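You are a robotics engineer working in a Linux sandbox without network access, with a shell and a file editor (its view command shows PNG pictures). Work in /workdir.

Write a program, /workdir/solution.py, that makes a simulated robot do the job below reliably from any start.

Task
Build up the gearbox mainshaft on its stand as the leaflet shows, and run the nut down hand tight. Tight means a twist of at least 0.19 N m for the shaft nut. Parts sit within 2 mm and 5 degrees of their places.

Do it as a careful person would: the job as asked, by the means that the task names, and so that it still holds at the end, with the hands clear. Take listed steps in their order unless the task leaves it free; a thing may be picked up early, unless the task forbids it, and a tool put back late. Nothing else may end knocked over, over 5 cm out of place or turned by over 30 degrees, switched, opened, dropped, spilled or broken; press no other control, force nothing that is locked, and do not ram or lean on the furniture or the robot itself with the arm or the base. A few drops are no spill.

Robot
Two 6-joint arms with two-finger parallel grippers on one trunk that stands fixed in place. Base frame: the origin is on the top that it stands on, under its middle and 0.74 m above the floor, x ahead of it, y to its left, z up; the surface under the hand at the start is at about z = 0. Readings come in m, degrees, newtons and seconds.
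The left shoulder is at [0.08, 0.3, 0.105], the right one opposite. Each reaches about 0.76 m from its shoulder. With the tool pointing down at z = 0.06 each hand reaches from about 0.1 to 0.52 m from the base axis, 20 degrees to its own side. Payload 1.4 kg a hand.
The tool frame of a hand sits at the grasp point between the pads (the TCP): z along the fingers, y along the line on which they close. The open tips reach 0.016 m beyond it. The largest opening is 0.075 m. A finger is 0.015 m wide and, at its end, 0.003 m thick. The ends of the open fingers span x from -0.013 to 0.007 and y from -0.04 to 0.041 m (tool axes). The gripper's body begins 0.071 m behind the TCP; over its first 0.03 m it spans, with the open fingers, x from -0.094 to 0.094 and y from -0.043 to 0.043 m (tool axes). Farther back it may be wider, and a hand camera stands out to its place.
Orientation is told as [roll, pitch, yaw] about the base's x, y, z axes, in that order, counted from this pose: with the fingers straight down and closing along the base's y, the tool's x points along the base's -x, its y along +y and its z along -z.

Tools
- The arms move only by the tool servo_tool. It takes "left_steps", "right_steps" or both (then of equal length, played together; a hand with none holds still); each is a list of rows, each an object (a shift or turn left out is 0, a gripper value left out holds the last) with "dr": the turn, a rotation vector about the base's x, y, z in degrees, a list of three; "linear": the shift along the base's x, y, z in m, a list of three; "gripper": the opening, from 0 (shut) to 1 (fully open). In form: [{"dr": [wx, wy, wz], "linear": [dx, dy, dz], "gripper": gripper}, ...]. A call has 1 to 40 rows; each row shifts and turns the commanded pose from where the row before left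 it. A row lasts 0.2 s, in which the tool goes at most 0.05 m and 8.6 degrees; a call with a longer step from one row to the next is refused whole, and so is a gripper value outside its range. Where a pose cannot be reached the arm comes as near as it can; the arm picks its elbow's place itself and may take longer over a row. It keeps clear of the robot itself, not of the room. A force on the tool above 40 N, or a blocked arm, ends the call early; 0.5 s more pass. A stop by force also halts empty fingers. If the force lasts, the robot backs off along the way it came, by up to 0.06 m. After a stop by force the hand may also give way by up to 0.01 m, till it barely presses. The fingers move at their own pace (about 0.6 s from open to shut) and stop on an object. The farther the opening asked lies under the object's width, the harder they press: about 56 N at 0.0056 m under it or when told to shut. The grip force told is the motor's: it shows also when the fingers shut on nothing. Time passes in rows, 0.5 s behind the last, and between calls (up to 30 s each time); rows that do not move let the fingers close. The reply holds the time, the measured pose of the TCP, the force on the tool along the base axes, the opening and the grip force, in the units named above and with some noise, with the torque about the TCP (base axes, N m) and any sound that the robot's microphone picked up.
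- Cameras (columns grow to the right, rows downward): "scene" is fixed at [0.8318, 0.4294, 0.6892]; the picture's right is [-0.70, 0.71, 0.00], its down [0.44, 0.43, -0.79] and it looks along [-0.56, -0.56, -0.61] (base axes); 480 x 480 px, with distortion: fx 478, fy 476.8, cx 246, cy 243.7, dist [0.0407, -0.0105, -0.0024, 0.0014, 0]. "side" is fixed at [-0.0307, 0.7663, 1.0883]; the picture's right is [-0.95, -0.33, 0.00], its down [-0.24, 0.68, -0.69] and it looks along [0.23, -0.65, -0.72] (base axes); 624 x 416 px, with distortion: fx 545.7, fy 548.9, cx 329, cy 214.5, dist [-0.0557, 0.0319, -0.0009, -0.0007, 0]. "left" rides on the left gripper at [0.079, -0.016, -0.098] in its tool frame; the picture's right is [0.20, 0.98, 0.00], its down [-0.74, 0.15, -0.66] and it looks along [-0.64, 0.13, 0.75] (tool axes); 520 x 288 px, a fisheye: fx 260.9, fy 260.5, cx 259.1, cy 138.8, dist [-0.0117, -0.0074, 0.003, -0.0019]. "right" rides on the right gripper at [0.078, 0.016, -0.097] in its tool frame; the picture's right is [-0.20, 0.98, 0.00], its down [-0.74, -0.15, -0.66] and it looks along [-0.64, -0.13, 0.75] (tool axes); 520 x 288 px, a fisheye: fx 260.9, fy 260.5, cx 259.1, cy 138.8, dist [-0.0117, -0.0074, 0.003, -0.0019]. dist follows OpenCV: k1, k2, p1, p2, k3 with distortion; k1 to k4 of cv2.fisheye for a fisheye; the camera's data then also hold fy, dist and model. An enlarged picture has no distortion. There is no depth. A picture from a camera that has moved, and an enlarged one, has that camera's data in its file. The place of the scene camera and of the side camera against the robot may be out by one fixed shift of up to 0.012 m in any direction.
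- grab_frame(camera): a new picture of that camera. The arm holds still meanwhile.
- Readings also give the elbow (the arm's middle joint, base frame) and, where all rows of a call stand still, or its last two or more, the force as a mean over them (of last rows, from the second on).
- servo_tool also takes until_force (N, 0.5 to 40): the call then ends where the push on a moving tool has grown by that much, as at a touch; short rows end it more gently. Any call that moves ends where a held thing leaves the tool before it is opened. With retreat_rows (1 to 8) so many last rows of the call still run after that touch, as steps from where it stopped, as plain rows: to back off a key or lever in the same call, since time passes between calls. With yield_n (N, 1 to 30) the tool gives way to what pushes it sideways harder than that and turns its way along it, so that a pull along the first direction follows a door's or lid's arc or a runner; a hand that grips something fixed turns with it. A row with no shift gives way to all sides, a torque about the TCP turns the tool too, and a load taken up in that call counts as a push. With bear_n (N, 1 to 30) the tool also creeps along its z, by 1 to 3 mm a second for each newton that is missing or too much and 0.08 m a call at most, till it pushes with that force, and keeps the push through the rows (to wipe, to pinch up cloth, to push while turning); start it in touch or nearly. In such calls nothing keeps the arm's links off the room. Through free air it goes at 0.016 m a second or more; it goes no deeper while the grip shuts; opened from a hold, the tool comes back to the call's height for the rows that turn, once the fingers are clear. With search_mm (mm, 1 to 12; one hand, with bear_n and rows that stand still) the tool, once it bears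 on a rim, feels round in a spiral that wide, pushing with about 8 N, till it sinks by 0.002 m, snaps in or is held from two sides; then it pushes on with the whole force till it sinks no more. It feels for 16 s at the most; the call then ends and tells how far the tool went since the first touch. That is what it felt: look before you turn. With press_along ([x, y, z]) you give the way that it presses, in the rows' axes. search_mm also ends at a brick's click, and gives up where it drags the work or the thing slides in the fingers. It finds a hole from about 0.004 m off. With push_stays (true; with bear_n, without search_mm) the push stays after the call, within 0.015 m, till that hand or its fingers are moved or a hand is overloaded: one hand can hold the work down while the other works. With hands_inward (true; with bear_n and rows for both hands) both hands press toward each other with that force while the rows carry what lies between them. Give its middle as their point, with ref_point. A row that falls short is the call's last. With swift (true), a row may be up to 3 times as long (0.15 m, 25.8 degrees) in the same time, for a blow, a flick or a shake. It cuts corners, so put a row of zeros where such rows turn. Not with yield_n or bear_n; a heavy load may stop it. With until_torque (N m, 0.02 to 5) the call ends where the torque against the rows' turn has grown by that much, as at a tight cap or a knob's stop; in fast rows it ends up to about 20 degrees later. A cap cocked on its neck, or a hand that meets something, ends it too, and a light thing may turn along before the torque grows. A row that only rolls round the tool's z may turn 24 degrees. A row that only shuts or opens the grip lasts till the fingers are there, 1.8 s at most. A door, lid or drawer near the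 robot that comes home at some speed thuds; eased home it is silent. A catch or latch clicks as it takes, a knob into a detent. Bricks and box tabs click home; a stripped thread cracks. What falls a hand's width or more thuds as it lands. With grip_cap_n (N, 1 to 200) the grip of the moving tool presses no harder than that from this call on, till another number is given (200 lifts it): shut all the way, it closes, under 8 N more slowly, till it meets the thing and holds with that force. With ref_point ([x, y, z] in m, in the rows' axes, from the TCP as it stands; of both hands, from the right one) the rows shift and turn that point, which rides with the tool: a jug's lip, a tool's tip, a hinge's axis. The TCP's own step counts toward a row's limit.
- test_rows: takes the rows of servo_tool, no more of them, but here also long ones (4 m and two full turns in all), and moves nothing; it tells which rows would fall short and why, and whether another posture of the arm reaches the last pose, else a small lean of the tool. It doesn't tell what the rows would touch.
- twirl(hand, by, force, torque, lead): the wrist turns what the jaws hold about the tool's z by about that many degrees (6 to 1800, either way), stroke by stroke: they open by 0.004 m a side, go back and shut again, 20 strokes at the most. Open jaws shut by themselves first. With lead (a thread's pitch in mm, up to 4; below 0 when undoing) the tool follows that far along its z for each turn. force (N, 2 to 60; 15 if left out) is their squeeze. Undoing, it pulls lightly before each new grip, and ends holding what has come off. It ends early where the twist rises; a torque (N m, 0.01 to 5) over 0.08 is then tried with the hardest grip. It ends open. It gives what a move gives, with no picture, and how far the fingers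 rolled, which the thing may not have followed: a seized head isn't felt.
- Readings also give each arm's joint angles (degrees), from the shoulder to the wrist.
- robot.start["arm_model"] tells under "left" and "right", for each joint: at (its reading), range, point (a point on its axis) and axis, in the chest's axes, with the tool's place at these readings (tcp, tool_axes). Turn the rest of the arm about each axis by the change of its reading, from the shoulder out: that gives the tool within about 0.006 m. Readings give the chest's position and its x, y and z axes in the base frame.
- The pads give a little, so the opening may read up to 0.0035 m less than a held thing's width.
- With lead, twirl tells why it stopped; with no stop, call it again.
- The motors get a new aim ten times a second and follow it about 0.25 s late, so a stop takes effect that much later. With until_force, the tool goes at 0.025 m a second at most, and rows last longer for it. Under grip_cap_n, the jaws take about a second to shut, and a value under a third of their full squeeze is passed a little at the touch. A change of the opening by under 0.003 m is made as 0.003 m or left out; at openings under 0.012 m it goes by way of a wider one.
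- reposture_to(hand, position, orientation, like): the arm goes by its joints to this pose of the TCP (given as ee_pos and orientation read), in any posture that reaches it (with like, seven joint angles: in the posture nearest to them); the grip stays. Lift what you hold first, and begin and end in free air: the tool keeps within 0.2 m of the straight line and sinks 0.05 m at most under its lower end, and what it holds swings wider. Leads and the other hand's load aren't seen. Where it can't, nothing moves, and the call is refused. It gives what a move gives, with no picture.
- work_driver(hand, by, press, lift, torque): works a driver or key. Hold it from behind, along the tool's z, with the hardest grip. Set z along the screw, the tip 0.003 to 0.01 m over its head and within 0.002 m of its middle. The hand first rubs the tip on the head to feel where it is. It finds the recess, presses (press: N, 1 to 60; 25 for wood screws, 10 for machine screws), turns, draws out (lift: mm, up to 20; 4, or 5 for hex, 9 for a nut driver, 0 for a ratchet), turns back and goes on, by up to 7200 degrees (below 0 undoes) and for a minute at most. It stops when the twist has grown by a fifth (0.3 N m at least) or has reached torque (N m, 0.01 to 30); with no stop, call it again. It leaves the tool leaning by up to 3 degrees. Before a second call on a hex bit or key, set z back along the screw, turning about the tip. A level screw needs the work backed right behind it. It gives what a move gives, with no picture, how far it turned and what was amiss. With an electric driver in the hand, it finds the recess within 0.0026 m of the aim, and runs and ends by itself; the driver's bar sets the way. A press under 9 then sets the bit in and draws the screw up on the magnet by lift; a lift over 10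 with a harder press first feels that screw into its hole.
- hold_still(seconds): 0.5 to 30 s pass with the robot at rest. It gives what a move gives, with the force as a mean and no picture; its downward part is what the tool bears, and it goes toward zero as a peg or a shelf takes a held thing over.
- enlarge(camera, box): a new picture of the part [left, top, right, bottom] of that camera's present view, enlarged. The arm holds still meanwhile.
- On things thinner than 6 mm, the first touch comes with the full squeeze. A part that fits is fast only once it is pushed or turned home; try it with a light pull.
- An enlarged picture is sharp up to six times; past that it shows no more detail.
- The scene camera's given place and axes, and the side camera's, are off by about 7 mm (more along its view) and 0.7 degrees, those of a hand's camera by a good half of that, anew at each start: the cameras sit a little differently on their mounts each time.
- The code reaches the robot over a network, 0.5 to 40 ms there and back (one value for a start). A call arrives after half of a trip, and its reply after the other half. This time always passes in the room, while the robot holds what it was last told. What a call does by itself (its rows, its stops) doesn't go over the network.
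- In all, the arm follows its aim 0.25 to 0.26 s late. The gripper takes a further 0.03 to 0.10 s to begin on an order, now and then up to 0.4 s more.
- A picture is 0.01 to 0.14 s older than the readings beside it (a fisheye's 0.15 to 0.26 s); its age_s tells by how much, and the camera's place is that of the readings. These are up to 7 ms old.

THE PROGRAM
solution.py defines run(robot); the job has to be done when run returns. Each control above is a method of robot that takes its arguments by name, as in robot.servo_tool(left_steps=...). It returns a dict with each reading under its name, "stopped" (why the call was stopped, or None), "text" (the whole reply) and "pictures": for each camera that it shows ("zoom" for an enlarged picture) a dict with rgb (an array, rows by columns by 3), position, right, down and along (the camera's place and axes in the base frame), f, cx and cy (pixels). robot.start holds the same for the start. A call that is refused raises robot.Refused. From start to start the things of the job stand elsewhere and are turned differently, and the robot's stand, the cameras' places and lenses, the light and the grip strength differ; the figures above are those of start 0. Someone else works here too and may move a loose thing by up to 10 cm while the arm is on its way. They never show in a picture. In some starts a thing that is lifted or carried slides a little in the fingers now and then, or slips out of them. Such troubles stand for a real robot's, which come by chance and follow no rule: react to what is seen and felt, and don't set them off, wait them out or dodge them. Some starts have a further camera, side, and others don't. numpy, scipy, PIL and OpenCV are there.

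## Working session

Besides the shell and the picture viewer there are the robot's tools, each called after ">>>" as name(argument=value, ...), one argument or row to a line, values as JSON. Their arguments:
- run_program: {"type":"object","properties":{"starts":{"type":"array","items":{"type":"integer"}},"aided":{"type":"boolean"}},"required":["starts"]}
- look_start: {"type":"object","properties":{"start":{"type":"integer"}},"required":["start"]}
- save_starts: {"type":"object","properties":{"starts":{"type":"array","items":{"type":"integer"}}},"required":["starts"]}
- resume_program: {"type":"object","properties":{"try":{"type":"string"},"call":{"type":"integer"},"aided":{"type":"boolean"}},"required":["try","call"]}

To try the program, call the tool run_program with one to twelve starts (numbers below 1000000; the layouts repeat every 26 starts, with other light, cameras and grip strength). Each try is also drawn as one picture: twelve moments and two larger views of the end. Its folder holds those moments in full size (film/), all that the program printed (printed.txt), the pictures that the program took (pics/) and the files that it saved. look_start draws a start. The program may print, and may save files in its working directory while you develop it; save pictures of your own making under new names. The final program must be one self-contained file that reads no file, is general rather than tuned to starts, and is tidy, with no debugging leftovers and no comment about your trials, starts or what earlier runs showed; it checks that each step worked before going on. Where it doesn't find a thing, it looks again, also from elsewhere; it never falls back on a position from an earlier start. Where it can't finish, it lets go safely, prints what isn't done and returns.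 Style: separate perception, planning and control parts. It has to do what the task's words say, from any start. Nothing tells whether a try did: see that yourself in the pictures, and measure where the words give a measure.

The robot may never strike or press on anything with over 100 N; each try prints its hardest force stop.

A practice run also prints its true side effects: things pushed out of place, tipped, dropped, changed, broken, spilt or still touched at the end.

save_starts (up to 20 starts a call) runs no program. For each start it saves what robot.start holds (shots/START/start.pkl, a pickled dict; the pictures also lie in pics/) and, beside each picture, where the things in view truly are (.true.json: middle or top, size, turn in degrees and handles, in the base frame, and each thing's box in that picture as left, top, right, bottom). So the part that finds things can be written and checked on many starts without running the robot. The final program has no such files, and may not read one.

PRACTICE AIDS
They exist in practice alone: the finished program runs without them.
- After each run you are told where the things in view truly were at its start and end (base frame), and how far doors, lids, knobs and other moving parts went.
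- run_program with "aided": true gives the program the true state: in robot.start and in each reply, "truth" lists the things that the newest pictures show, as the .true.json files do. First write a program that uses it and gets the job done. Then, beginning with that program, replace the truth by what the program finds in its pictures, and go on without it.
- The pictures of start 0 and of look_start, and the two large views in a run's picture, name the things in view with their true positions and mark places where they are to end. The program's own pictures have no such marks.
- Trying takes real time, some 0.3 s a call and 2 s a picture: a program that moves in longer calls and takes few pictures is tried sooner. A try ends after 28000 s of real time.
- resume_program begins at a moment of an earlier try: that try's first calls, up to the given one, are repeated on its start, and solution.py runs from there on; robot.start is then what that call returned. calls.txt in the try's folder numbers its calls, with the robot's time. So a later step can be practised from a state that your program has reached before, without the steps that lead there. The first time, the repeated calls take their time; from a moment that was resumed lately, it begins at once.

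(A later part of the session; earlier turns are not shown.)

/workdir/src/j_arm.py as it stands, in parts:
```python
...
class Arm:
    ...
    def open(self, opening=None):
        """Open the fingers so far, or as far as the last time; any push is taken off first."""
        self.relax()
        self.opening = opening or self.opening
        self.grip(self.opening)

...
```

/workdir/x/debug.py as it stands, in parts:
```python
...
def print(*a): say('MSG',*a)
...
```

>>> run_program(
  starts=[220,221,222,223,224,225,226,227,228,229,230,231],
)

```text
start 220: the program ran to its end; ended at 1446 s after 1351 calls; force stops 1, the hardest at 40 N; side effects: none; picture: runs/034_start220/film.png
truly, at the start (base frame, m): thrust washer middle [0.171, 0.085, 0.019], turned -104.0 degrees; large needle bearing middle [0.433, -0.291, 0.014], turned 102.0 degrees; large gear middle [0.416, -0.021, 0.014], turned 101.0 degrees; synchro ring middle [0.149, 0.003, 0.02], turned -104.0 degrees; synchro hub middle [0.303, -0.365, 0.008], turned 134.0 degrees; selector sleeve middle [0.359, 0.14, 0.012], turned 56.0 degrees; synchro ring middle [0.128, -0.079, 0.02], turned -104.0 degrees; small needle bearing middle [0.281, -0.546, 0.013], turned -149.0 degrees; small gear middle [0.262, -0.463, 0.013], turned -104.0 degrees; spacer middle [0.379, -0.471, 0.006], turned -50.0 degrees; ball bearing middle [0.08, -0.455, 0.007], turned -142.0 degrees; shaft nut middle [0.262, 0.226, 0.008], turned -61.0 degrees; leaflet middle [0.617, -0.184, 0.133], turned -99.0 degrees; parts board middle [0.149, 0.003, 0.008], turned -104.0 degrees
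truly, at the end (base frame, m): thrust washer middle [0.3, -0.2, 0.053], turned -163.0 degrees; large needle bearing middle [0.3, -0.2, 0.069], turned 102.0 degrees; large gear middle [0.3, -0.2, 0.069], turned 86.0 degrees; synchro ring middle [0.3, -0.2, 0.079], turned -155.0 degrees; synchro hub middle [0.3, -0.2, 0.091], turned 150.0 degrees; selector sleeve middle [0.3, -0.2, 0.09], turned 29.0 degrees; synchro ring middle [0.3, -0.2, 0.103], turned -146.0 degrees; small needle bearing middle [0.3, -0.2, 0.112], turned -78.0 degrees; small gear middle [0.3, -0.2, 0.112], turned -130.0 degrees; spacer middle [0.3, -0.2, 0.131], turned 0.0 degrees; ball bearing middle [0.3, -0.2, 0.144], turned -14.0 degrees; shaft nut middle [0.3, -0.2, 0.16], turned 163.0 degrees
the right arm was stopped on its way (stopped in row 14 (right hand): the held thing left the tool; the commanded pose is now the measured one); trying again
The mainshaft is built up and its nut is tight.

start 221: the program ran to its end; ended at 1290 s after 1228 calls; force stops 0; side effects: none; picture: runs/034_start221/film.png
truly, at the start (base frame, m): thrust washer middle [0.152, 0.087, 0.019], turned -86.0 degrees; large needle bearing middle [0.36, -0.366, 0.014], turned 119.0 degrees; large gear middle [0.24, -0.317, 0.014], turned 149.0 degrees; synchro ring middle [0.158, 0.002, 0.02], turned -86.0 degrees; synchro hub middle [0.417, -0.252, 0.008], turned 47.0 degrees; selector sleeve middle [0.296, 0.227, 0.012], turned 165.0 degrees; synchro ring middle [0.163, -0.082, 0.02], turned -86.0 degrees; small needle bearing middle [0.159, -0.312, 0.013], turned 53.0 degrees; small gear middle [0.354, -0.481, 0.013], turned -79.0 degrees; spacer middle [0.207, -0.531, 0.006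], turned 102.0 degrees; ball bearing middle [0.096, -0.509, 0.007], turned 99.0 degrees; shaft nut middle [0.375, -0.008, 0.008], turned -25.0 degrees; leaflet middle [0.618, -0.188, 0.133], turned -79.0 degrees; parts board middle [0.158, 0.002, 0.008], turned -86.0 degrees
truly, at the end (base frame, m): thrust washer middle [0.3, -0.2, 0.053], turned -158.0 degrees; large needle bearing middle [0.3, -0.2, 0.069], turned 134.0 degrees; large gear middle [0.3, -0.2, 0.069], turned -154.0 degrees; synchro ring middle [0.3, -0.2, 0.079], turned -154.0 degrees; synchro hub middle [0.3, -0.2, 0.091], turned 30.0 degrees; selector sleeve middle [0.3, -0.2, 0.09], turned 130.0 degrees; synchro ring middle [0.3, -0.199, 0.103], turned -148.0 degrees; small needle bearing middle [0.3, -0.2, 0.112], turned 127.0 degrees; small gear middle [0.3, -0.2, 0.112], turned -25.0 degrees; spacer middle [0.3, -0.2, 0.131], turned -178.0 degrees; ball bearing middle [0.3, -0.2, 0.144], turned -139.0 degrees; shaft nut middle [0.3, -0.2, 0.16], turned -78.0 degrees
The mainshaft is built up and its nut is tight.

start 222: the program ran to its end; ended at 1241 s after 1136 calls; force stops 1, the hardest at 41 N; side effects: none; picture: runs/034_start222/film.png
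truly, at the start (base frame, m): thrust washer middle [0.253, 0.225, 0.019], turned -65.0 degrees; large needle bearing middle [0.158, -0.079, 0.014], turned 55.0 degrees; large gear middle [0.29, -0.263, 0.014], turned 99.0 degrees; synchro ring middle [0.288, 0.148, 0.02], turned -65.0 degrees; synchro hub middle [0.412, -0.383, 0.008], turned 97.0 degrees; selector sleeve middle [0.505, 0.223, 0.012], turned -68.0 degrees; synchro ring middle [0.323, 0.07, 0.02], turned -65.0 degrees; small needle bearing middle [0.45, -0.105, 0.013], turned 165.0 degrees; small gear middle [0.267, -0.357, 0.013], turned -100.0 degrees; spacer middle [0.084, -0.169, 0.006], turned -20.0 degrees; ball bearing middle [0.164, -0.447, 0.007], turned -120.0 degrees; shaft nut middle [0.138, 0.136, 0.008], turned 41.0 degrees; parts board middle [0.288, 0.148, 0.008], turned -65.0 degrees; leaflet middle [0.606, -0.049, 0.133], turned -86.0 degrees
truly, at the end (base frame, m): thrust washer middle [0.3, -0.1, 0.053], turned -65.0 degrees; large needle bearing middle [0.3, -0.1, 0.069], turned 38.0 degrees; large gear middle [0.3, -0.1, 0.069], turned 94.0 degrees; synchro ring middle [0.3, -0.1, 0.079], turned -62.0 degrees; synchro hub middle [0.3, -0.1, 0.091], turned 150.0 degrees; selector sleeve middle [0.3, -0.1, 0.09], turned -110.0 degrees; synchro ring middle [0.3, -0.1, 0.103], turned -65.0 degrees; small needle bearing middle [0.3, -0.1, 0.112], turned 169.0 degrees; small gear middle [0.3, -0.1, 0.112], turned -27.0 degrees; spacer middle [0.3, -0.1, 0.131], turned -44.0 degrees; ball bearing middle [0.3, -0.1, 0.144], turned 1.0 degrees; shaft nut middle [0.3, -0.1, 0.16], turned -30.0 degrees; parts board middle [0.288, 0.147, 0.008], turned -65.0 degrees
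the right hand was stopped (stopped in row 8 (right hand): the held thing left the tool; the commanded pose is now the measured one); trying again
the left arm cannot go that way; trying again
The mainshaft is built up and its nut is tight.

start 223: the program ran to its end; ended at 1392 s after 1270 calls; force stops 0; side effects: none; picture: runs/034_start223/film.png
truly, at the start (base frame, m): thrust washer middle [0.519, 0.408, 0.019], turned -166.0 degrees; large needle bearing middle [0.264, 0.08, 0.014], turned -105.0 degrees; large gear middle [0.659, 0.266, 0.014], turned 98.0 degrees; synchro ring middle [0.437, 0.387, 0.02], turned -166.0 degrees; synchro hub middle [0.468, 0.215, 0.008], turned -99.0 degrees; selector sleeve middle [0.538, 0.141, 0.012], turned 162.0 degrees; synchro ring middle [0.354, 0.366, 0.02], turned -166.0 degrees; small needle bearing middle [0.233, 0.278, 0.013], turned -131.0 degrees; small gear middle [0.13, 0.042, 0.013], turned -123.0 degrees; spacer middle [0.075, -0.072, 0.006], turned 118.0 degrees; ball bearing middle [0.319, -0.036, 0.007], turned -123.0 degrees; shaft nut middle [0.562, 0.495, 0.008], turned 37.0 degrees; parts board middle [0.437, 0.387, 0.008], turned -166.0 degrees; leaflet middle [0.562, -0.085, 0.133], turned -129.0 degrees
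truly, at the end (base frame, m): large needle bearing middle [0.353, 0.142, 0.069], turned -68.0 degrees; large gear middle [0.353, 0.142, 0.069], turned 72.0 degrees; synchro hub middle [0.354, 0.141, 0.091], turned -136.0 degrees; selector sleeve middle [0.354, 0.142, 0.09], turned 165.0 degrees; synchro ring middle [0.354, 0.141, 0.103], turned 153.0 degrees; small needle bearing middle [0.353, 0.141, 0.112], turned 177.0 degrees; small gear middle [0.354, 0.142, 0.112], turned -76.0 degrees; spacer middle [0.354, 0.142, 0.131], turned -129.0 degrees; ball bearing middle [0.353, 0.142, 0.144], turned -98.0 degrees; shaft nut middle [0.354, 0.141, 0.16], turned -69.0 degrees; parts board middle [0.437, 0.387, 0.008], turned -166.0 degrees
The mainshaft is built up and its nut is tight.

start 224: the program ran to its end; ended at 1374 s after 1300 calls; force stops 0; side effects: none; picture: runs/034_start224/film.png
truly, at the start (base frame, m): thrust washer middle [0.157, 0.209, 0.019], turned -89.0 degrees; large needle bearing middle [0.294, -0.255, 0.014], turned -94.0 degrees; large gear middle [0.395, 0.034, 0.014], turned -167.0 degrees; synchro ring middle [0.158, 0.124, 0.02], turned -89.0 degrees; synchro hub middle [0.144, -0.193, 0.008], turned 102.0 degrees; selector sleeve middle [0.338, 0.194, 0.012], turned -113.0 degrees; synchro ring middle [0.16, 0.039, 0.02], turned -89.0 degrees; small needle bearing middle [0.399, -0.408, 0.013], turned -40.0 degrees; small gear middle [0.386, -0.268, 0.013], turned -124.0 degrees; spacer middle [0.265, -0.393, 0.006], turned 85.0 degrees; ball bearing middle [0.414, -0.129, 0.007], turned -119.0 degrees; shaft nut middle [0.439, 0.152, 0.008], turned -126.0 degrees; leaflet middle [0.604, -0.141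, 0.133], turned -84.0 degrees; parts board middle [0.158, 0.124, 0.008], turned -89.0 degrees
truly, at the end (base frame, m): thrust washer middle [0.3, -0.1, 0.053], turned -131.0 degrees; large needle bearing middle [0.3, -0.1, 0.069], turned -95.0 degrees; large gear middle [0.3, -0.1, 0.069], turned -162.0 degrees; synchro ring middle [0.3, -0.1, 0.079], turned -136.0 degrees; synchro hub middle [0.3, -0.1, 0.091], turned 150.0 degrees; selector sleeve middle [0.3, -0.1, 0.09], turned -151.0 degrees; synchro ring middle [0.3, -0.1, 0.103], turned -137.0 degrees; small needle bearing middle [0.3, -0.1, 0.112], turned 17.0 degrees; small gear middle [0.3, -0.1, 0.112], turned -90.0 degrees; spacer middle [0.3, -0.1, 0.131], turned 168.0 degrees; ball bearing middle [0.3, -0.1, 0.144], turned -115.0 degrees; shaft nut middle [0.3, -0.1, 0.16], turned 140.0 degrees; parts board middle [0.158, 0.124, 0.008], turned -89.0 degrees
The mainshaft is built up and its nut is tight.

start 225: the program ran to its end; ended at 1355 s after 1288 calls; force stops 0; side effects: none; picture: runs/034_start225/film.png
truly, at the start (base frame, m): thrust washer middle [0.243, 0.162, 0.019], turned -93.0 degrees; large needle bearing middle [0.394, -0.564, 0.014], turned 164.0 degrees; large gear middle [0.134, 0.102, 0.014], turned 36.0 degrees; synchro ring middle [0.239, 0.078, 0.02], turned -93.0 degrees; synchro hub middle [0.404, -0.279, 0.008], turned -10.0 degrees; selector sleeve middle [0.172, -0.119, 0.012], turned -119.0 degrees; synchro ring middle [0.235, -0.007, 0.02], turned -93.0 degrees; small needle bearing middle [0.145, -0.394, 0.013], turned -132.0 degrees; small gear middle [0.258, -0.363, 0.013], turned -125.0 degrees; spacer middle [0.301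, -0.448, 0.006], turned -10.0 degrees; ball bearing middle [0.318, -0.565, 0.007], turned 64.0 degrees; shaft nut middle [0.349, -0.046, 0.008], turned 116.0 degrees; parts board middle [0.239, 0.078, 0.008], turned -93.0 degrees
truly, at the end (base frame, m): thrust washer middle [0.3, -0.2, 0.053], turned -167.0 degrees; large needle bearing middle [0.3, -0.2, 0.069], turned -155.0 degrees; large gear middle [0.3, -0.2, 0.069], turned -21.0 degrees; synchro ring middle [0.3, -0.2, 0.079], turned -153.0 degrees; synchro hub middle [0.3, -0.2, 0.091], turned -30.0 degrees; selector sleeve middle [0.3, -0.2, 0.09], turned -130.0 degrees; synchro ring middle [0.3, -0.2, 0.103], turned -147.0 degrees; small gear middle [0.3, -0.2, 0.112], turned -63.0 degrees; spacer middle [0.3, -0.2, 0.131], turned 45.0 degrees; ball bearing middle [0.3, -0.2, 0.144], turned 133.0 degrees; shaft nut middle [0.3, -0.2, 0.16], turned 41.0 degrees
the synchro hub is not where it was; trying again
The mainshaft is built up and its nut is tight.

start 226: the program ran to its end; ended at 1304 s after 1223 calls; force stops 0; side effects: none; picture: runs/034_start226/film.png
truly, at the start (base frame, m): thrust washer middle [0.125, 0.093, 0.019], turned -79.0 degrees; large needle bearing middle [0.422, -0.113, 0.014], turned 49.0 degrees; large gear middle [0.326, -0.026, 0.014], turned 6.0 degrees; synchro ring middle [0.142, 0.009, 0.02], turned -79.0 degrees; synchro hub middle [0.42, -0.186, 0.008], turned -74.0 degrees; selector sleeve middle [0.42, 0.117, 0.012], turned -59.0 degrees; synchro ring middle [0.159, -0.074, 0.02], turned -79.0 degrees; small needle bearing middle [0.298, -0.316, 0.013], turned -160.0 degrees; small gear middle [0.24, -0.4, 0.013],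 turned -69.0 degrees; spacer middle [0.256, -0.532, 0.006], turned -83.0 degrees; ball bearing middle [0.194, -0.294, 0.007], turned 28.0 degrees; shaft nut middle [0.31, 0.322, 0.008], turned -69.0 degrees; leaflet middle [0.613, -0.068, 0.133], turned -80.0 degrees; parts board middle [0.142, 0.009, 0.008], turned -79.0 degrees
truly, at the end (base frame, m): thrust washer middle [0.3, -0.15, 0.053], turned -141.0 degrees; large needle bearing middle [0.3, -0.15, 0.069], turned 72.0 degrees; large gear middle [0.3, -0.15, 0.069], turned -8.0 degrees; synchro ring middle [0.3, -0.15, 0.079], turned -140.0 degrees; synchro hub middle [0.3, -0.15, 0.091], turned -90.0 degrees; selector sleeve middle [0.3, -0.15, 0.09], turned -70.0 degrees; synchro ring middle [0.3, -0.15, 0.103], turned -141.0 degrees; small needle bearing middle [0.3, -0.15, 0.112], turned -115.0 degrees; small gear middle [0.3, -0.15, 0.112], turned 11.0 degrees; spacer middle [0.3, -0.15, 0.131], turned -2.0 degrees; ball bearing middle [0.3, -0.15, 0.144], turned 86.0 degrees; shaft nut middle [0.3, -0.15, 0.16], turned 112.0 degrees
The mainshaft is built up and its nut is tight.

start 227: the program ran to its end; ended at 1413 s after 1331 calls; force stops 0; side effects: none; picture: runs/034_start227/film.png
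truly, at the start (base frame, m): thrust washer middle [0.232, 0.426, 0.019], turned -87.0 degrees; large needle bearing middle [0.191, -0.048, 0.014], turned -91.0 degrees; large gear middle [0.343, 0.35, 0.014], turned -1.0 degrees; synchro ring middle [0.237, 0.341, 0.02], turned -87.0 degrees; synchro hub middle [0.125, -0.013, 0.008], turned -59.0 degrees; selector sleeve middle [0.157, 0.102, 0.012], turned 138.0 degrees; synchro ring middle [0.242, 0.257, 0.02], turned -87.0 degrees; small needle bearing middle [0.08, 0.097, 0.013], turned -54.0 degrees; small gear middle [0.304, -0.178, 0.013], turned -109.0 degrees; spacer middle [0.066, -0.169, 0.006], turned -129.0 degrees; ball bearing middle [0.508, -0.146, 0.007], turned -108.0 degrees; shaft nut middle [0.438, 0.407, 0.008], turned -54.0 degrees; leaflet middle [0.524, 0.136, 0.133], turned -90.0 degrees; parts board middle [0.237, 0.341, 0.008], turned -87.0 degrees
truly, at the end (base frame, m): thrust washer middle [0.3, 0.1, 0.053], turned 148.0 degrees; large needle bearing middle [0.3, 0.1, 0.069], turned -62.0 degrees; large gear middle [0.3, 0.1, 0.069], turned -50.0 degrees; synchro ring middle [0.3, 0.1, 0.079], turned 150.0 degrees; synchro hub middle [0.3, 0.1, 0.091], turned -29.0 degrees; selector sleeve middle [0.3, 0.1, 0.09], turned 133.0 degrees; synchro ring middle [0.3, 0.1, 0.103], turned -56.0 degrees; small needle bearing middle [0.3, 0.1, 0.112], turned -34.0 degrees; small gear middle [0.3, 0.1, 0.112], turned -76.0 degrees; spacer middle [0.3, 0.1, 0.131], turned -64.0 degrees; ball bearing middle [0.3, 0.1, 0.144], turned -68.0 degrees; shaft nut middle [0.3, 0.1, 0.16], turned 159.0 degrees; parts board middle [0.237, 0.341, 0.008], turned -87.0 degrees
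The mainshaft is built up and its nut is tight.

start 228: the program ran to its end; ended at 1337 s after 1265 calls; force stops 0; side effects: none; picture: runs/034_start228/film.png
truly, at the start (base frame, m): thrust washer middle [0.21, 0.193, 0.019], turned -59.0 degrees; large needle bearing middle [0.285, -0.395, 0.014], turned -175.0 degrees; large gear middle [0.12, -0.177, 0.014], turned -81.0 degrees; synchro ring middle [0.254, 0.12, 0.02], turned -59.0 degrees; synchro hub middle [0.379, -0.179, 0.008], turned -87.0 degrees; selector sleeve middle [0.197, -0.079, 0.012], turned 39.0 degrees; synchro ring middle [0.297, 0.047, 0.02], turned -59.0 degrees; small needle bearing middle [0.135, -0.259, 0.013], turned -149.0 degrees; small gear middle [0.38, -0.281, 0.013], turned -74.0 degrees; spacer middle [0.258, -0.267, 0.006], turned -59.0 degrees; ball bearing middle [0.407, -0.529, 0.007], turned 42.0 degrees; shaft nut middle [0.442, 0.174, 0.008], turned 177.0 degrees; parts board middle [0.254, 0.12, 0.008], turned -59.0 degrees; leaflet middle [0.627, -0.07, 0.133], turned -99.0 degrees
truly, at the end (base frame, m): thrust washer middle [0.3, -0.1, 0.053], turned -32.0 degrees; large needle bearing middle [0.3, -0.1, 0.069], turned -103.0 degrees; large gear middle [0.3, -0.1, 0.069], turned 1.0 degrees; synchro ring middle [0.3, -0.1, 0.079], turned -67.0 degrees; synchro hub middle [0.3, -0.1, 0.091], turned -30.0 degrees; selector sleeve middle [0.3, -0.1, 0.09], turned 70.0 degrees; synchro ring middle [0.3, -0.1, 0.103], turned -63.0 degrees; small needle bearing middle [0.3, -0.1, 0.112], turned -166.0 degrees; small gear middle [0.3, -0.1, 0.112], turned -38.0 degrees; spacer middle [0.3, -0.1, 0.131], turned -9.0 degrees;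 ball bearing middle [0.3, -0.1, 0.144], turned 116.0 degrees; shaft nut middle [0.3, -0.1, 0.16], turned 80.0 degrees; parts board middle [0.254, 0.12, 0.008], turned -59.0 degrees
The mainshaft is built up and its nut is tight.

start 229: the program ran to its end; ended at 1360 s after 1293 calls; force stops 0; side effects: none; picture: runs/034_start229/film.png
truly, at the start (base frame, m): thrust washer middle [0.235, 0.22, 0.019], turned -90.0 degrees; large needle bearing middle [0.411, -0.204, 0.014], turned 167.0 degrees; large gear middle [0.34, 0.022, 0.014], turned -167.0 degrees; synchro ring middle [0.235, 0.135, 0.02], turned -90.0 degrees; synchro hub middle [0.321, -0.236, 0.008], turned 41.0 degrees; selector sleeve middle [0.43, 0.125, 0.012], turned 70.0 degrees; synchro ring middle [0.235, 0.05, 0.02], turned -90.0 degrees; small needle bearing middle [0.418, -0.345, 0.013], turned 78.0 degrees; small gear middle [0.311, -0.342, 0.013], turned -80.0 degrees; spacer middle [0.197, -0.046, 0.006], turned 51.0 degrees; ball bearing middle [0.153, -0.211, 0.007], turned 166.0 degrees; shaft nut middle [0.106, 0.069, 0.008], turned -18.0 degrees; parts board middle [0.235, 0.135, 0.008], turned -90.0 degrees; leaflet middle [0.605, -0.056, 0.133], turned -92.0 degrees
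truly, at the end (base frame, m): thrust washer middle [0.3, -0.1, 0.053], turned -73.0 degrees; large needle bearing middle [0.3, -0.1, 0.069], turned -169.0 degrees; large gear middle [0.3, -0.1, 0.069], turned -176.0 degrees; synchro ring middle [0.3, -0.1, 0.079], turned -138.0 degrees; synchro hub middle [0.3, -0.1, 0.091], turned 90.0 degrees; selector sleeve middle [0.3, -0.1, 0.09], turned 70.0 degrees; synchro ring middle [0.3, -0.1, 0.103], turned -133.0 degrees; small needle bearing middle [0.3, -0.1, 0.112], turned 123.0 degrees; small gear middle [0.3, -0.1, 0.112], turned -30.0 degrees; spacer middle [0.3, -0.1, 0.131], turned 29.0 degrees; ball bearing middle [0.3, -0.1, 0.144], turned -162.0 degrees; shaft nut middle [0.3, -0.1, 0.16], turned -122.0 degrees; parts board middle [0.235, 0.135, 0.008], turned -90.0 degrees
the selector sleeve is not where it was; trying again
The mainshaft is built up and its nut is tight.

start 230: the program ran to its end; ended at 1241 s after 1168 calls; force stops 1, the hardest at 41 N; side effects: none; picture: runs/034_start230/film.png
truly, at the start (base frame, m): thrust washer middle [0.211, 0.187, 0.019], turned -88.0 degrees; large needle bearing middle [0.097, -0.039, 0.014], turned 97.0 degrees; large gear middle [0.301, -0.258, 0.014], turned 162.0 degrees; synchro ring middle [0.214, 0.102, 0.02], turned -88.0 degrees; synchro hub middle [0.173, -0.281, 0.008], turned -77.0 degrees; selector sleeve middle [0.38, -0.024, 0.012], turned -16.0 degrees; synchro ring middle [0.217, 0.017, 0.02], turned -88.0 degrees; small needle bearing middle [0.136, -0.109, 0.013], turned -117.0 degrees; small gear middle [0.199, -0.381, 0.013], turned -91.0 degrees; spacer middle [0.483, -0.311, 0.006], turned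 67.0 degrees; ball bearing middle [0.139, -0.5, 0.007], turned -165.0 degrees; shaft nut middle [0.049, 0.128, 0.008], turned 63.0 degrees; parts board middle [0.214, 0.102, 0.008], turned -88.0 degrees; leaflet middle [0.542, -0.007, 0.133], turned -87.0 degrees
truly, at the end (base frame, m): thrust washer middle [0.25, -0.1, 0.053], turned -77.0 degrees; large needle bearing middle [0.25, -0.1, 0.069], turned -11.0 degrees; large gear middle [0.25, -0.1, 0.069], turned -151.0 degrees; synchro ring middle [0.25, -0.1, 0.079], turned -127.0 degrees; synchro hub middle [0.25, -0.1, 0.091], turned 30.0 degrees; selector sleeve middle [0.25, -0.1, 0.09], turned -49.0 degrees; synchro ring middle [0.25, -0.1, 0.103], turned -113.0 degrees; small needle bearing middle [0.25, -0.1, 0.112], turned -119.0 degrees; small gear middle [0.25, -0.1, 0.112], turned 22.0 degrees; spacer middle [0.25, -0.1, 0.131], turned 114.0 degrees; ball bearing middle [0.25, -0.1, 0.144], turned -29.0 degrees; shaft nut middle [0.25, -0.1, 0.16], turned 36.0 degrees; parts board middle [0.214, 0.102, 0.008], turned -88.0 degrees
The mainshaft is built up and its nut is tight.

start 231: the program ran to its end; ended at 1445 s after 1323 calls; force stops 0; side effects: none; picture: runs/034_start231/film.png
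truly, at the start (base frame, m): thrust washer middle [0.237, 0.336, 0.019], turned -91.0 degrees; large needle bearing middle [0.119, -0.087, 0.014], turned -78.0 degrees; large gear middle [0.359, 0.128, 0.014], turned 18.0 degrees; synchro ring middle [0.236, 0.251, 0.02], turned -91.0 degrees; synchro hub middle [0.394, -0.088, 0.008], turned 79.0 degrees; selector sleeve middle [0.053, 0.101, 0.012], turned -32.0 degrees; synchro ring middle [0.234, 0.166, 0.02], turned -91.0 degrees; small needle bearing middle [0.192, 0.005, 0.013], turned -123.0 degrees; small gear middle [0.272, -0.223, 0.013], turned -124.0 degrees; spacer middle [0.324, -0.347, 0.006], turned 178.0 degrees; ball bearing middle [0.376, -0.178, 0.007], turned -85.0 degrees; shaft nut middle [0.32, 0.367, 0.008], turned -80.0 degrees; parts board middle [0.236, 0.251, 0.008], turned -91.0 degrees; leaflet middle [0.592, 0.105, 0.133], turned -78.0 degrees
truly, at the end (base frame, m): thrust washer middle [0.3, 0.0, 0.053], turned 145.0 degrees; large needle bearing middle [0.3, 0.0, 0.069], turned -78.0 degrees; large gear middle [0.3, 0.0, 0.069], turned 2.0 degrees; synchro ring middle [0.3, 0.0, 0.079], turned -70.0 degrees; synchro hub middle [0.3, 0.0, 0.091], turned 90.0 degrees; selector sleeve middle [0.3, 0.0, 0.09], turned 50.0 degrees; synchro ring middle [0.3, 0.0, 0.103], turned -58.0 degrees; small needle bearing middle [0.3, 0.0, 0.112], turned -138.0 degrees; small gear middle [0.3, 0.0, 0.112], turned -82.0 degrees; spacer middle [0.3, 0.0, 0.131], turned -121.0 degrees; ball bearing middle [0.3, 0.0, 0.144], turned -55.0 degrees; shaft nut middle [0.3, 0.0, 0.16], turned 146.0 degrees; parts board middle [0.236, 0.251, 0.008], turned -91.0 degrees
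the left arm was stopped on its way (stopped in row 7 (left hand): the held thing left the tool; the commanded pose is now the measured one); trying again
the right arm was stopped on its way (stopped in row 12 (right hand): the held thing left the tool; the commanded pose is now the measured one); trying again
The mainshaft is built up and its nut is tight.
```

View /workdir/runs/034_start223/film.png

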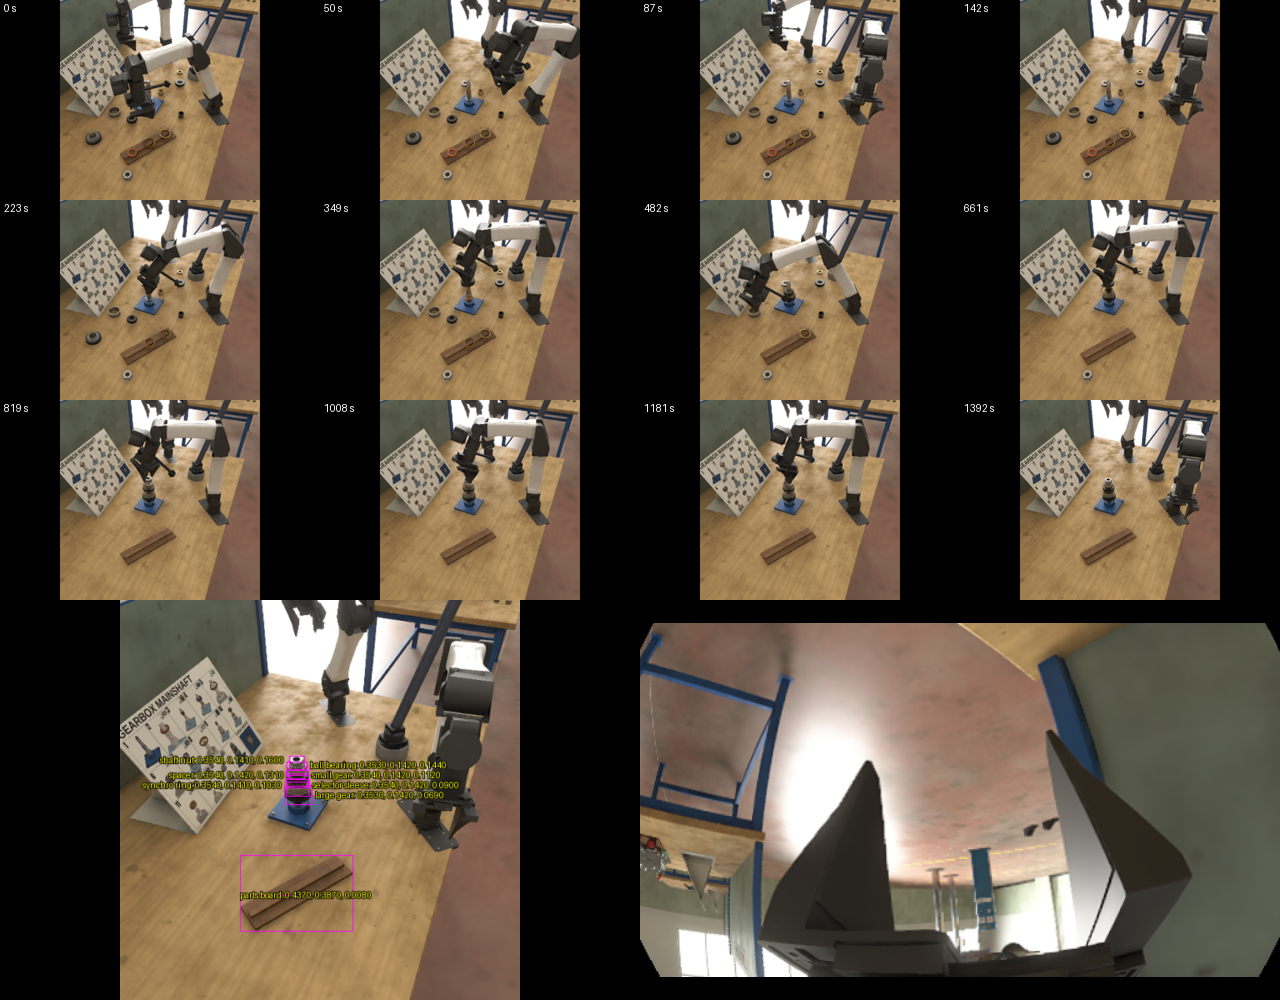

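```bash
cd /workdir && ls runs/034_start223 && tail -4 runs/034_start222/calls.txt | cut -c1-300 && python3 - <<'E'
import glob,cv2,numpy as np
ims=[]
for s in range(220,232):
    f=sorted(glob.glob(f'runs/034_start{s}/pics/*zoom*.png'),key=lambda p:int(p.split('/')[-1].split('_')[0]))[-1]
    im=cv2.resize(cv2.imread(f),(300,300),interpolation=cv2.INTER_AREA)[::-1,::-1].copy()
    im=(255*(im/255.)**.75).astype(np.uint8)
    cv2.putText(im,str(s),(3,20),0,.6,(0,255,255),2); ims.append(im)
cv2.imwrite('v/end034.png',np.vstack([np.hstack(ims[k:k+4]) for k in (0,4,8)]))
E
```

```text
calls.txt
film
film.png
pics
printed.txt
solution.py
1133 1233.1 s test_rows
1134 1235.4 s servo_tool
1135 1235.5 s test_rows
1136 1241.0 s servo_tool
```

View /workdir/v/end034.png

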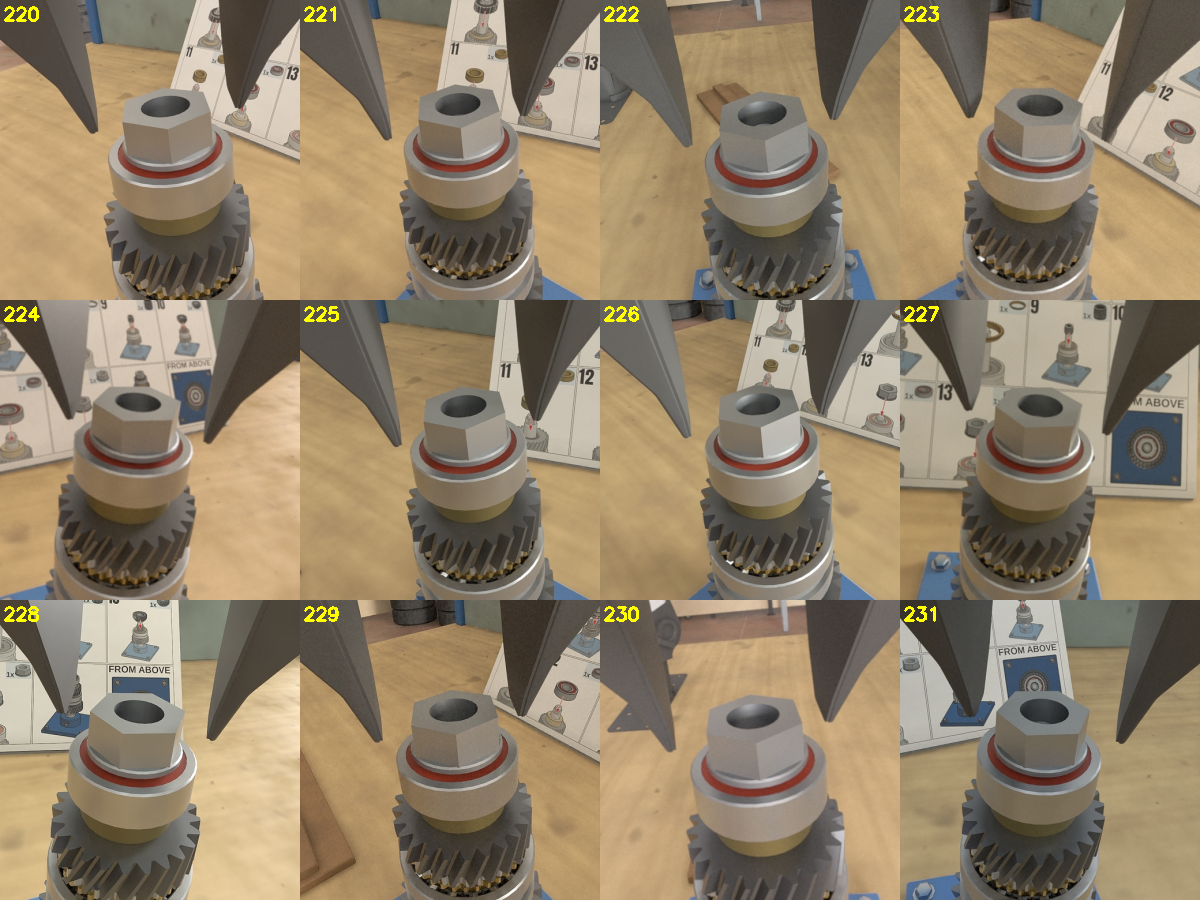

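```bash
cd /workdir && python3 - <<'E'
import re
for s in range(220,232):
    C=[l.split() for l in open(f'runs/034_start{s}/calls.txt') if l[0].isdigit()]
    z=[(int(c[0]),float(c[1])) for c in C if c[3]=='enlarge']
    gaps=[b[0]-a[0] for a,b in zip(z,z[1:])]
    print(s,len(C),gaps[-38:])
E
grep -c stroke runs/028_start*/trace.txt | tr '\n' ' '; grep stroke runs/033_start209/trace.txt | awk '{printf "%s ",$5}'
```

```text
220 1351 [3, 30, 5, 3, 18, 3, 16, 17, 16, 12, 11, 16, 12, 12, 13, 14, 17, 18, 11, 15, 19, 16, 14, 20, 17, 17, 12, 21, 15, 19, 15, 16, 16, 14, 28, 26, 26, 28]
221 1228 [7, 36, 5, 3, 13, 3, 16, 13, 14, 14, 18, 13, 15, 14, 13, 13, 15, 12, 12, 13, 11, 13, 12, 13, 12, 13, 12, 12, 13, 12, 12, 14, 14, 12, 20, 22, 20, 21]
222 1136 [8, 3, 13, 3, 12, 9, 5, 3, 9, 3, 9, 21, 5, 3, 11, 3, 11, 32, 5, 3, 21, 3, 18, 15, 17, 15, 17, 16, 14, 16, 14, 16, 15, 17, 16, 14, 16, 34]
223 1270 [3, 33, 5, 3, 14, 3, 15, 16, 11, 13, 12, 11, 11, 11, 11, 13, 11, 11, 18, 17, 18, 11, 15, 11, 16, 15, 13, 13, 14, 17, 14, 16, 16, 13, 20, 27, 22, 24]
224 1300 [3, 32, 7, 3, 14, 3, 21, 18, 13, 19, 18, 15, 15, 16, 11, 12, 15, 12, 16, 18, 12, 12, 12, 13, 15, 12, 18, 16, 13, 12, 12, 15, 14, 19, 23, 22, 28, 27]
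225 1288 [7, 32, 5, 3, 13, 3, 21, 17, 17, 17, 14, 16, 15, 13, 14, 13, 13, 14, 13, 14, 15, 17, 13, 12, 12, 15, 12, 17, 14, 13, 13, 13, 12, 13, 22, 24, 23, 23]
226 1223 [12, 9, 7, 3, 14, 3, 14, 14, 12, 13, 12, 12, 11, 18, 13, 14, 13, 16, 13, 16, 12, 13, 13, 13, 13, 21, 14, 11, 12, 13, 14, 12, 17, 13, 20, 20, 24, 23]
227 1331 [36, 7, 3, 15, 3, 7, 18, 13, 12, 16, 16, 13, 14, 16, 15, 14, 13, 13, 15, 17, 17, 14, 14, 12, 13, 12, 13, 13, 17, 15, 15, 15, 16, 16, 29, 24, 21, 26]
228 1265 [3, 36, 7, 3, 14, 3, 17, 17, 14, 14, 13, 17, 12, 15, 16, 13, 14, 14, 12, 13, 15, 21, 15, 15, 15, 14, 13, 17, 12, 15, 13, 16, 11, 11, 19, 20, 25, 23]
229 1293 [6, 33, 5, 3, 18, 3, 16, 22, 16, 13, 15, 12, 12, 13, 12, 13, 14, 13, 12, 12, 11, 13, 13, 13, 11, 12, 18, 14, 15, 12, 13, 12, 13, 19, 22, 19, 23, 23]
230 1168 [13, 3, 8, 5, 8, 20, 6, 3, 16, 3, 23, 5, 3, 12, 3, 6, 32, 5, 3, 23, 5, 12, 16, 20, 15, 18, 15, 20, 19, 18, 19, 21, 19, 20, 19, 19, 37, 37]
231 1323 [31, 8, 3, 15, 3, 11, 17, 17, 13, 16, 14, 13, 13, 15, 20, 16, 14, 12, 13, 14, 11, 11, 12, 12, 13, 13, 17, 12, 13, 16, 11, 13, 15, 13, 20, 27, 21, 22]
runs/028_start101/trace.txt:32 runs/028_start79/trace.txt:32 runs/028_start81/trace.txt:0 runs/028_start82/trace.txt:0 runs/028_start85/trace.txt:32 runs/028_start88/trace.txt:32 runs/028_start89/trace.txt:32 runs/028_start90/trace.txt:32 runs/028_start92/trace.txt:16 runs/028_start94/trace.txt:32 runs/028_start96/trace.txt:32 runs/028_start99/trace.txt:32 159.0 159.6 159.4 159.1 158.9 158.7 158.4 158.2 157.9 157.6 157.4 157.2 156.9 156.7 156.4 156.2 155.9 155.7 155.4 155.2 154.9 154.7 154.4 154.2 153.9 153.7 153.4 153.2 153.0 152.7 152.5 152.2 
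```

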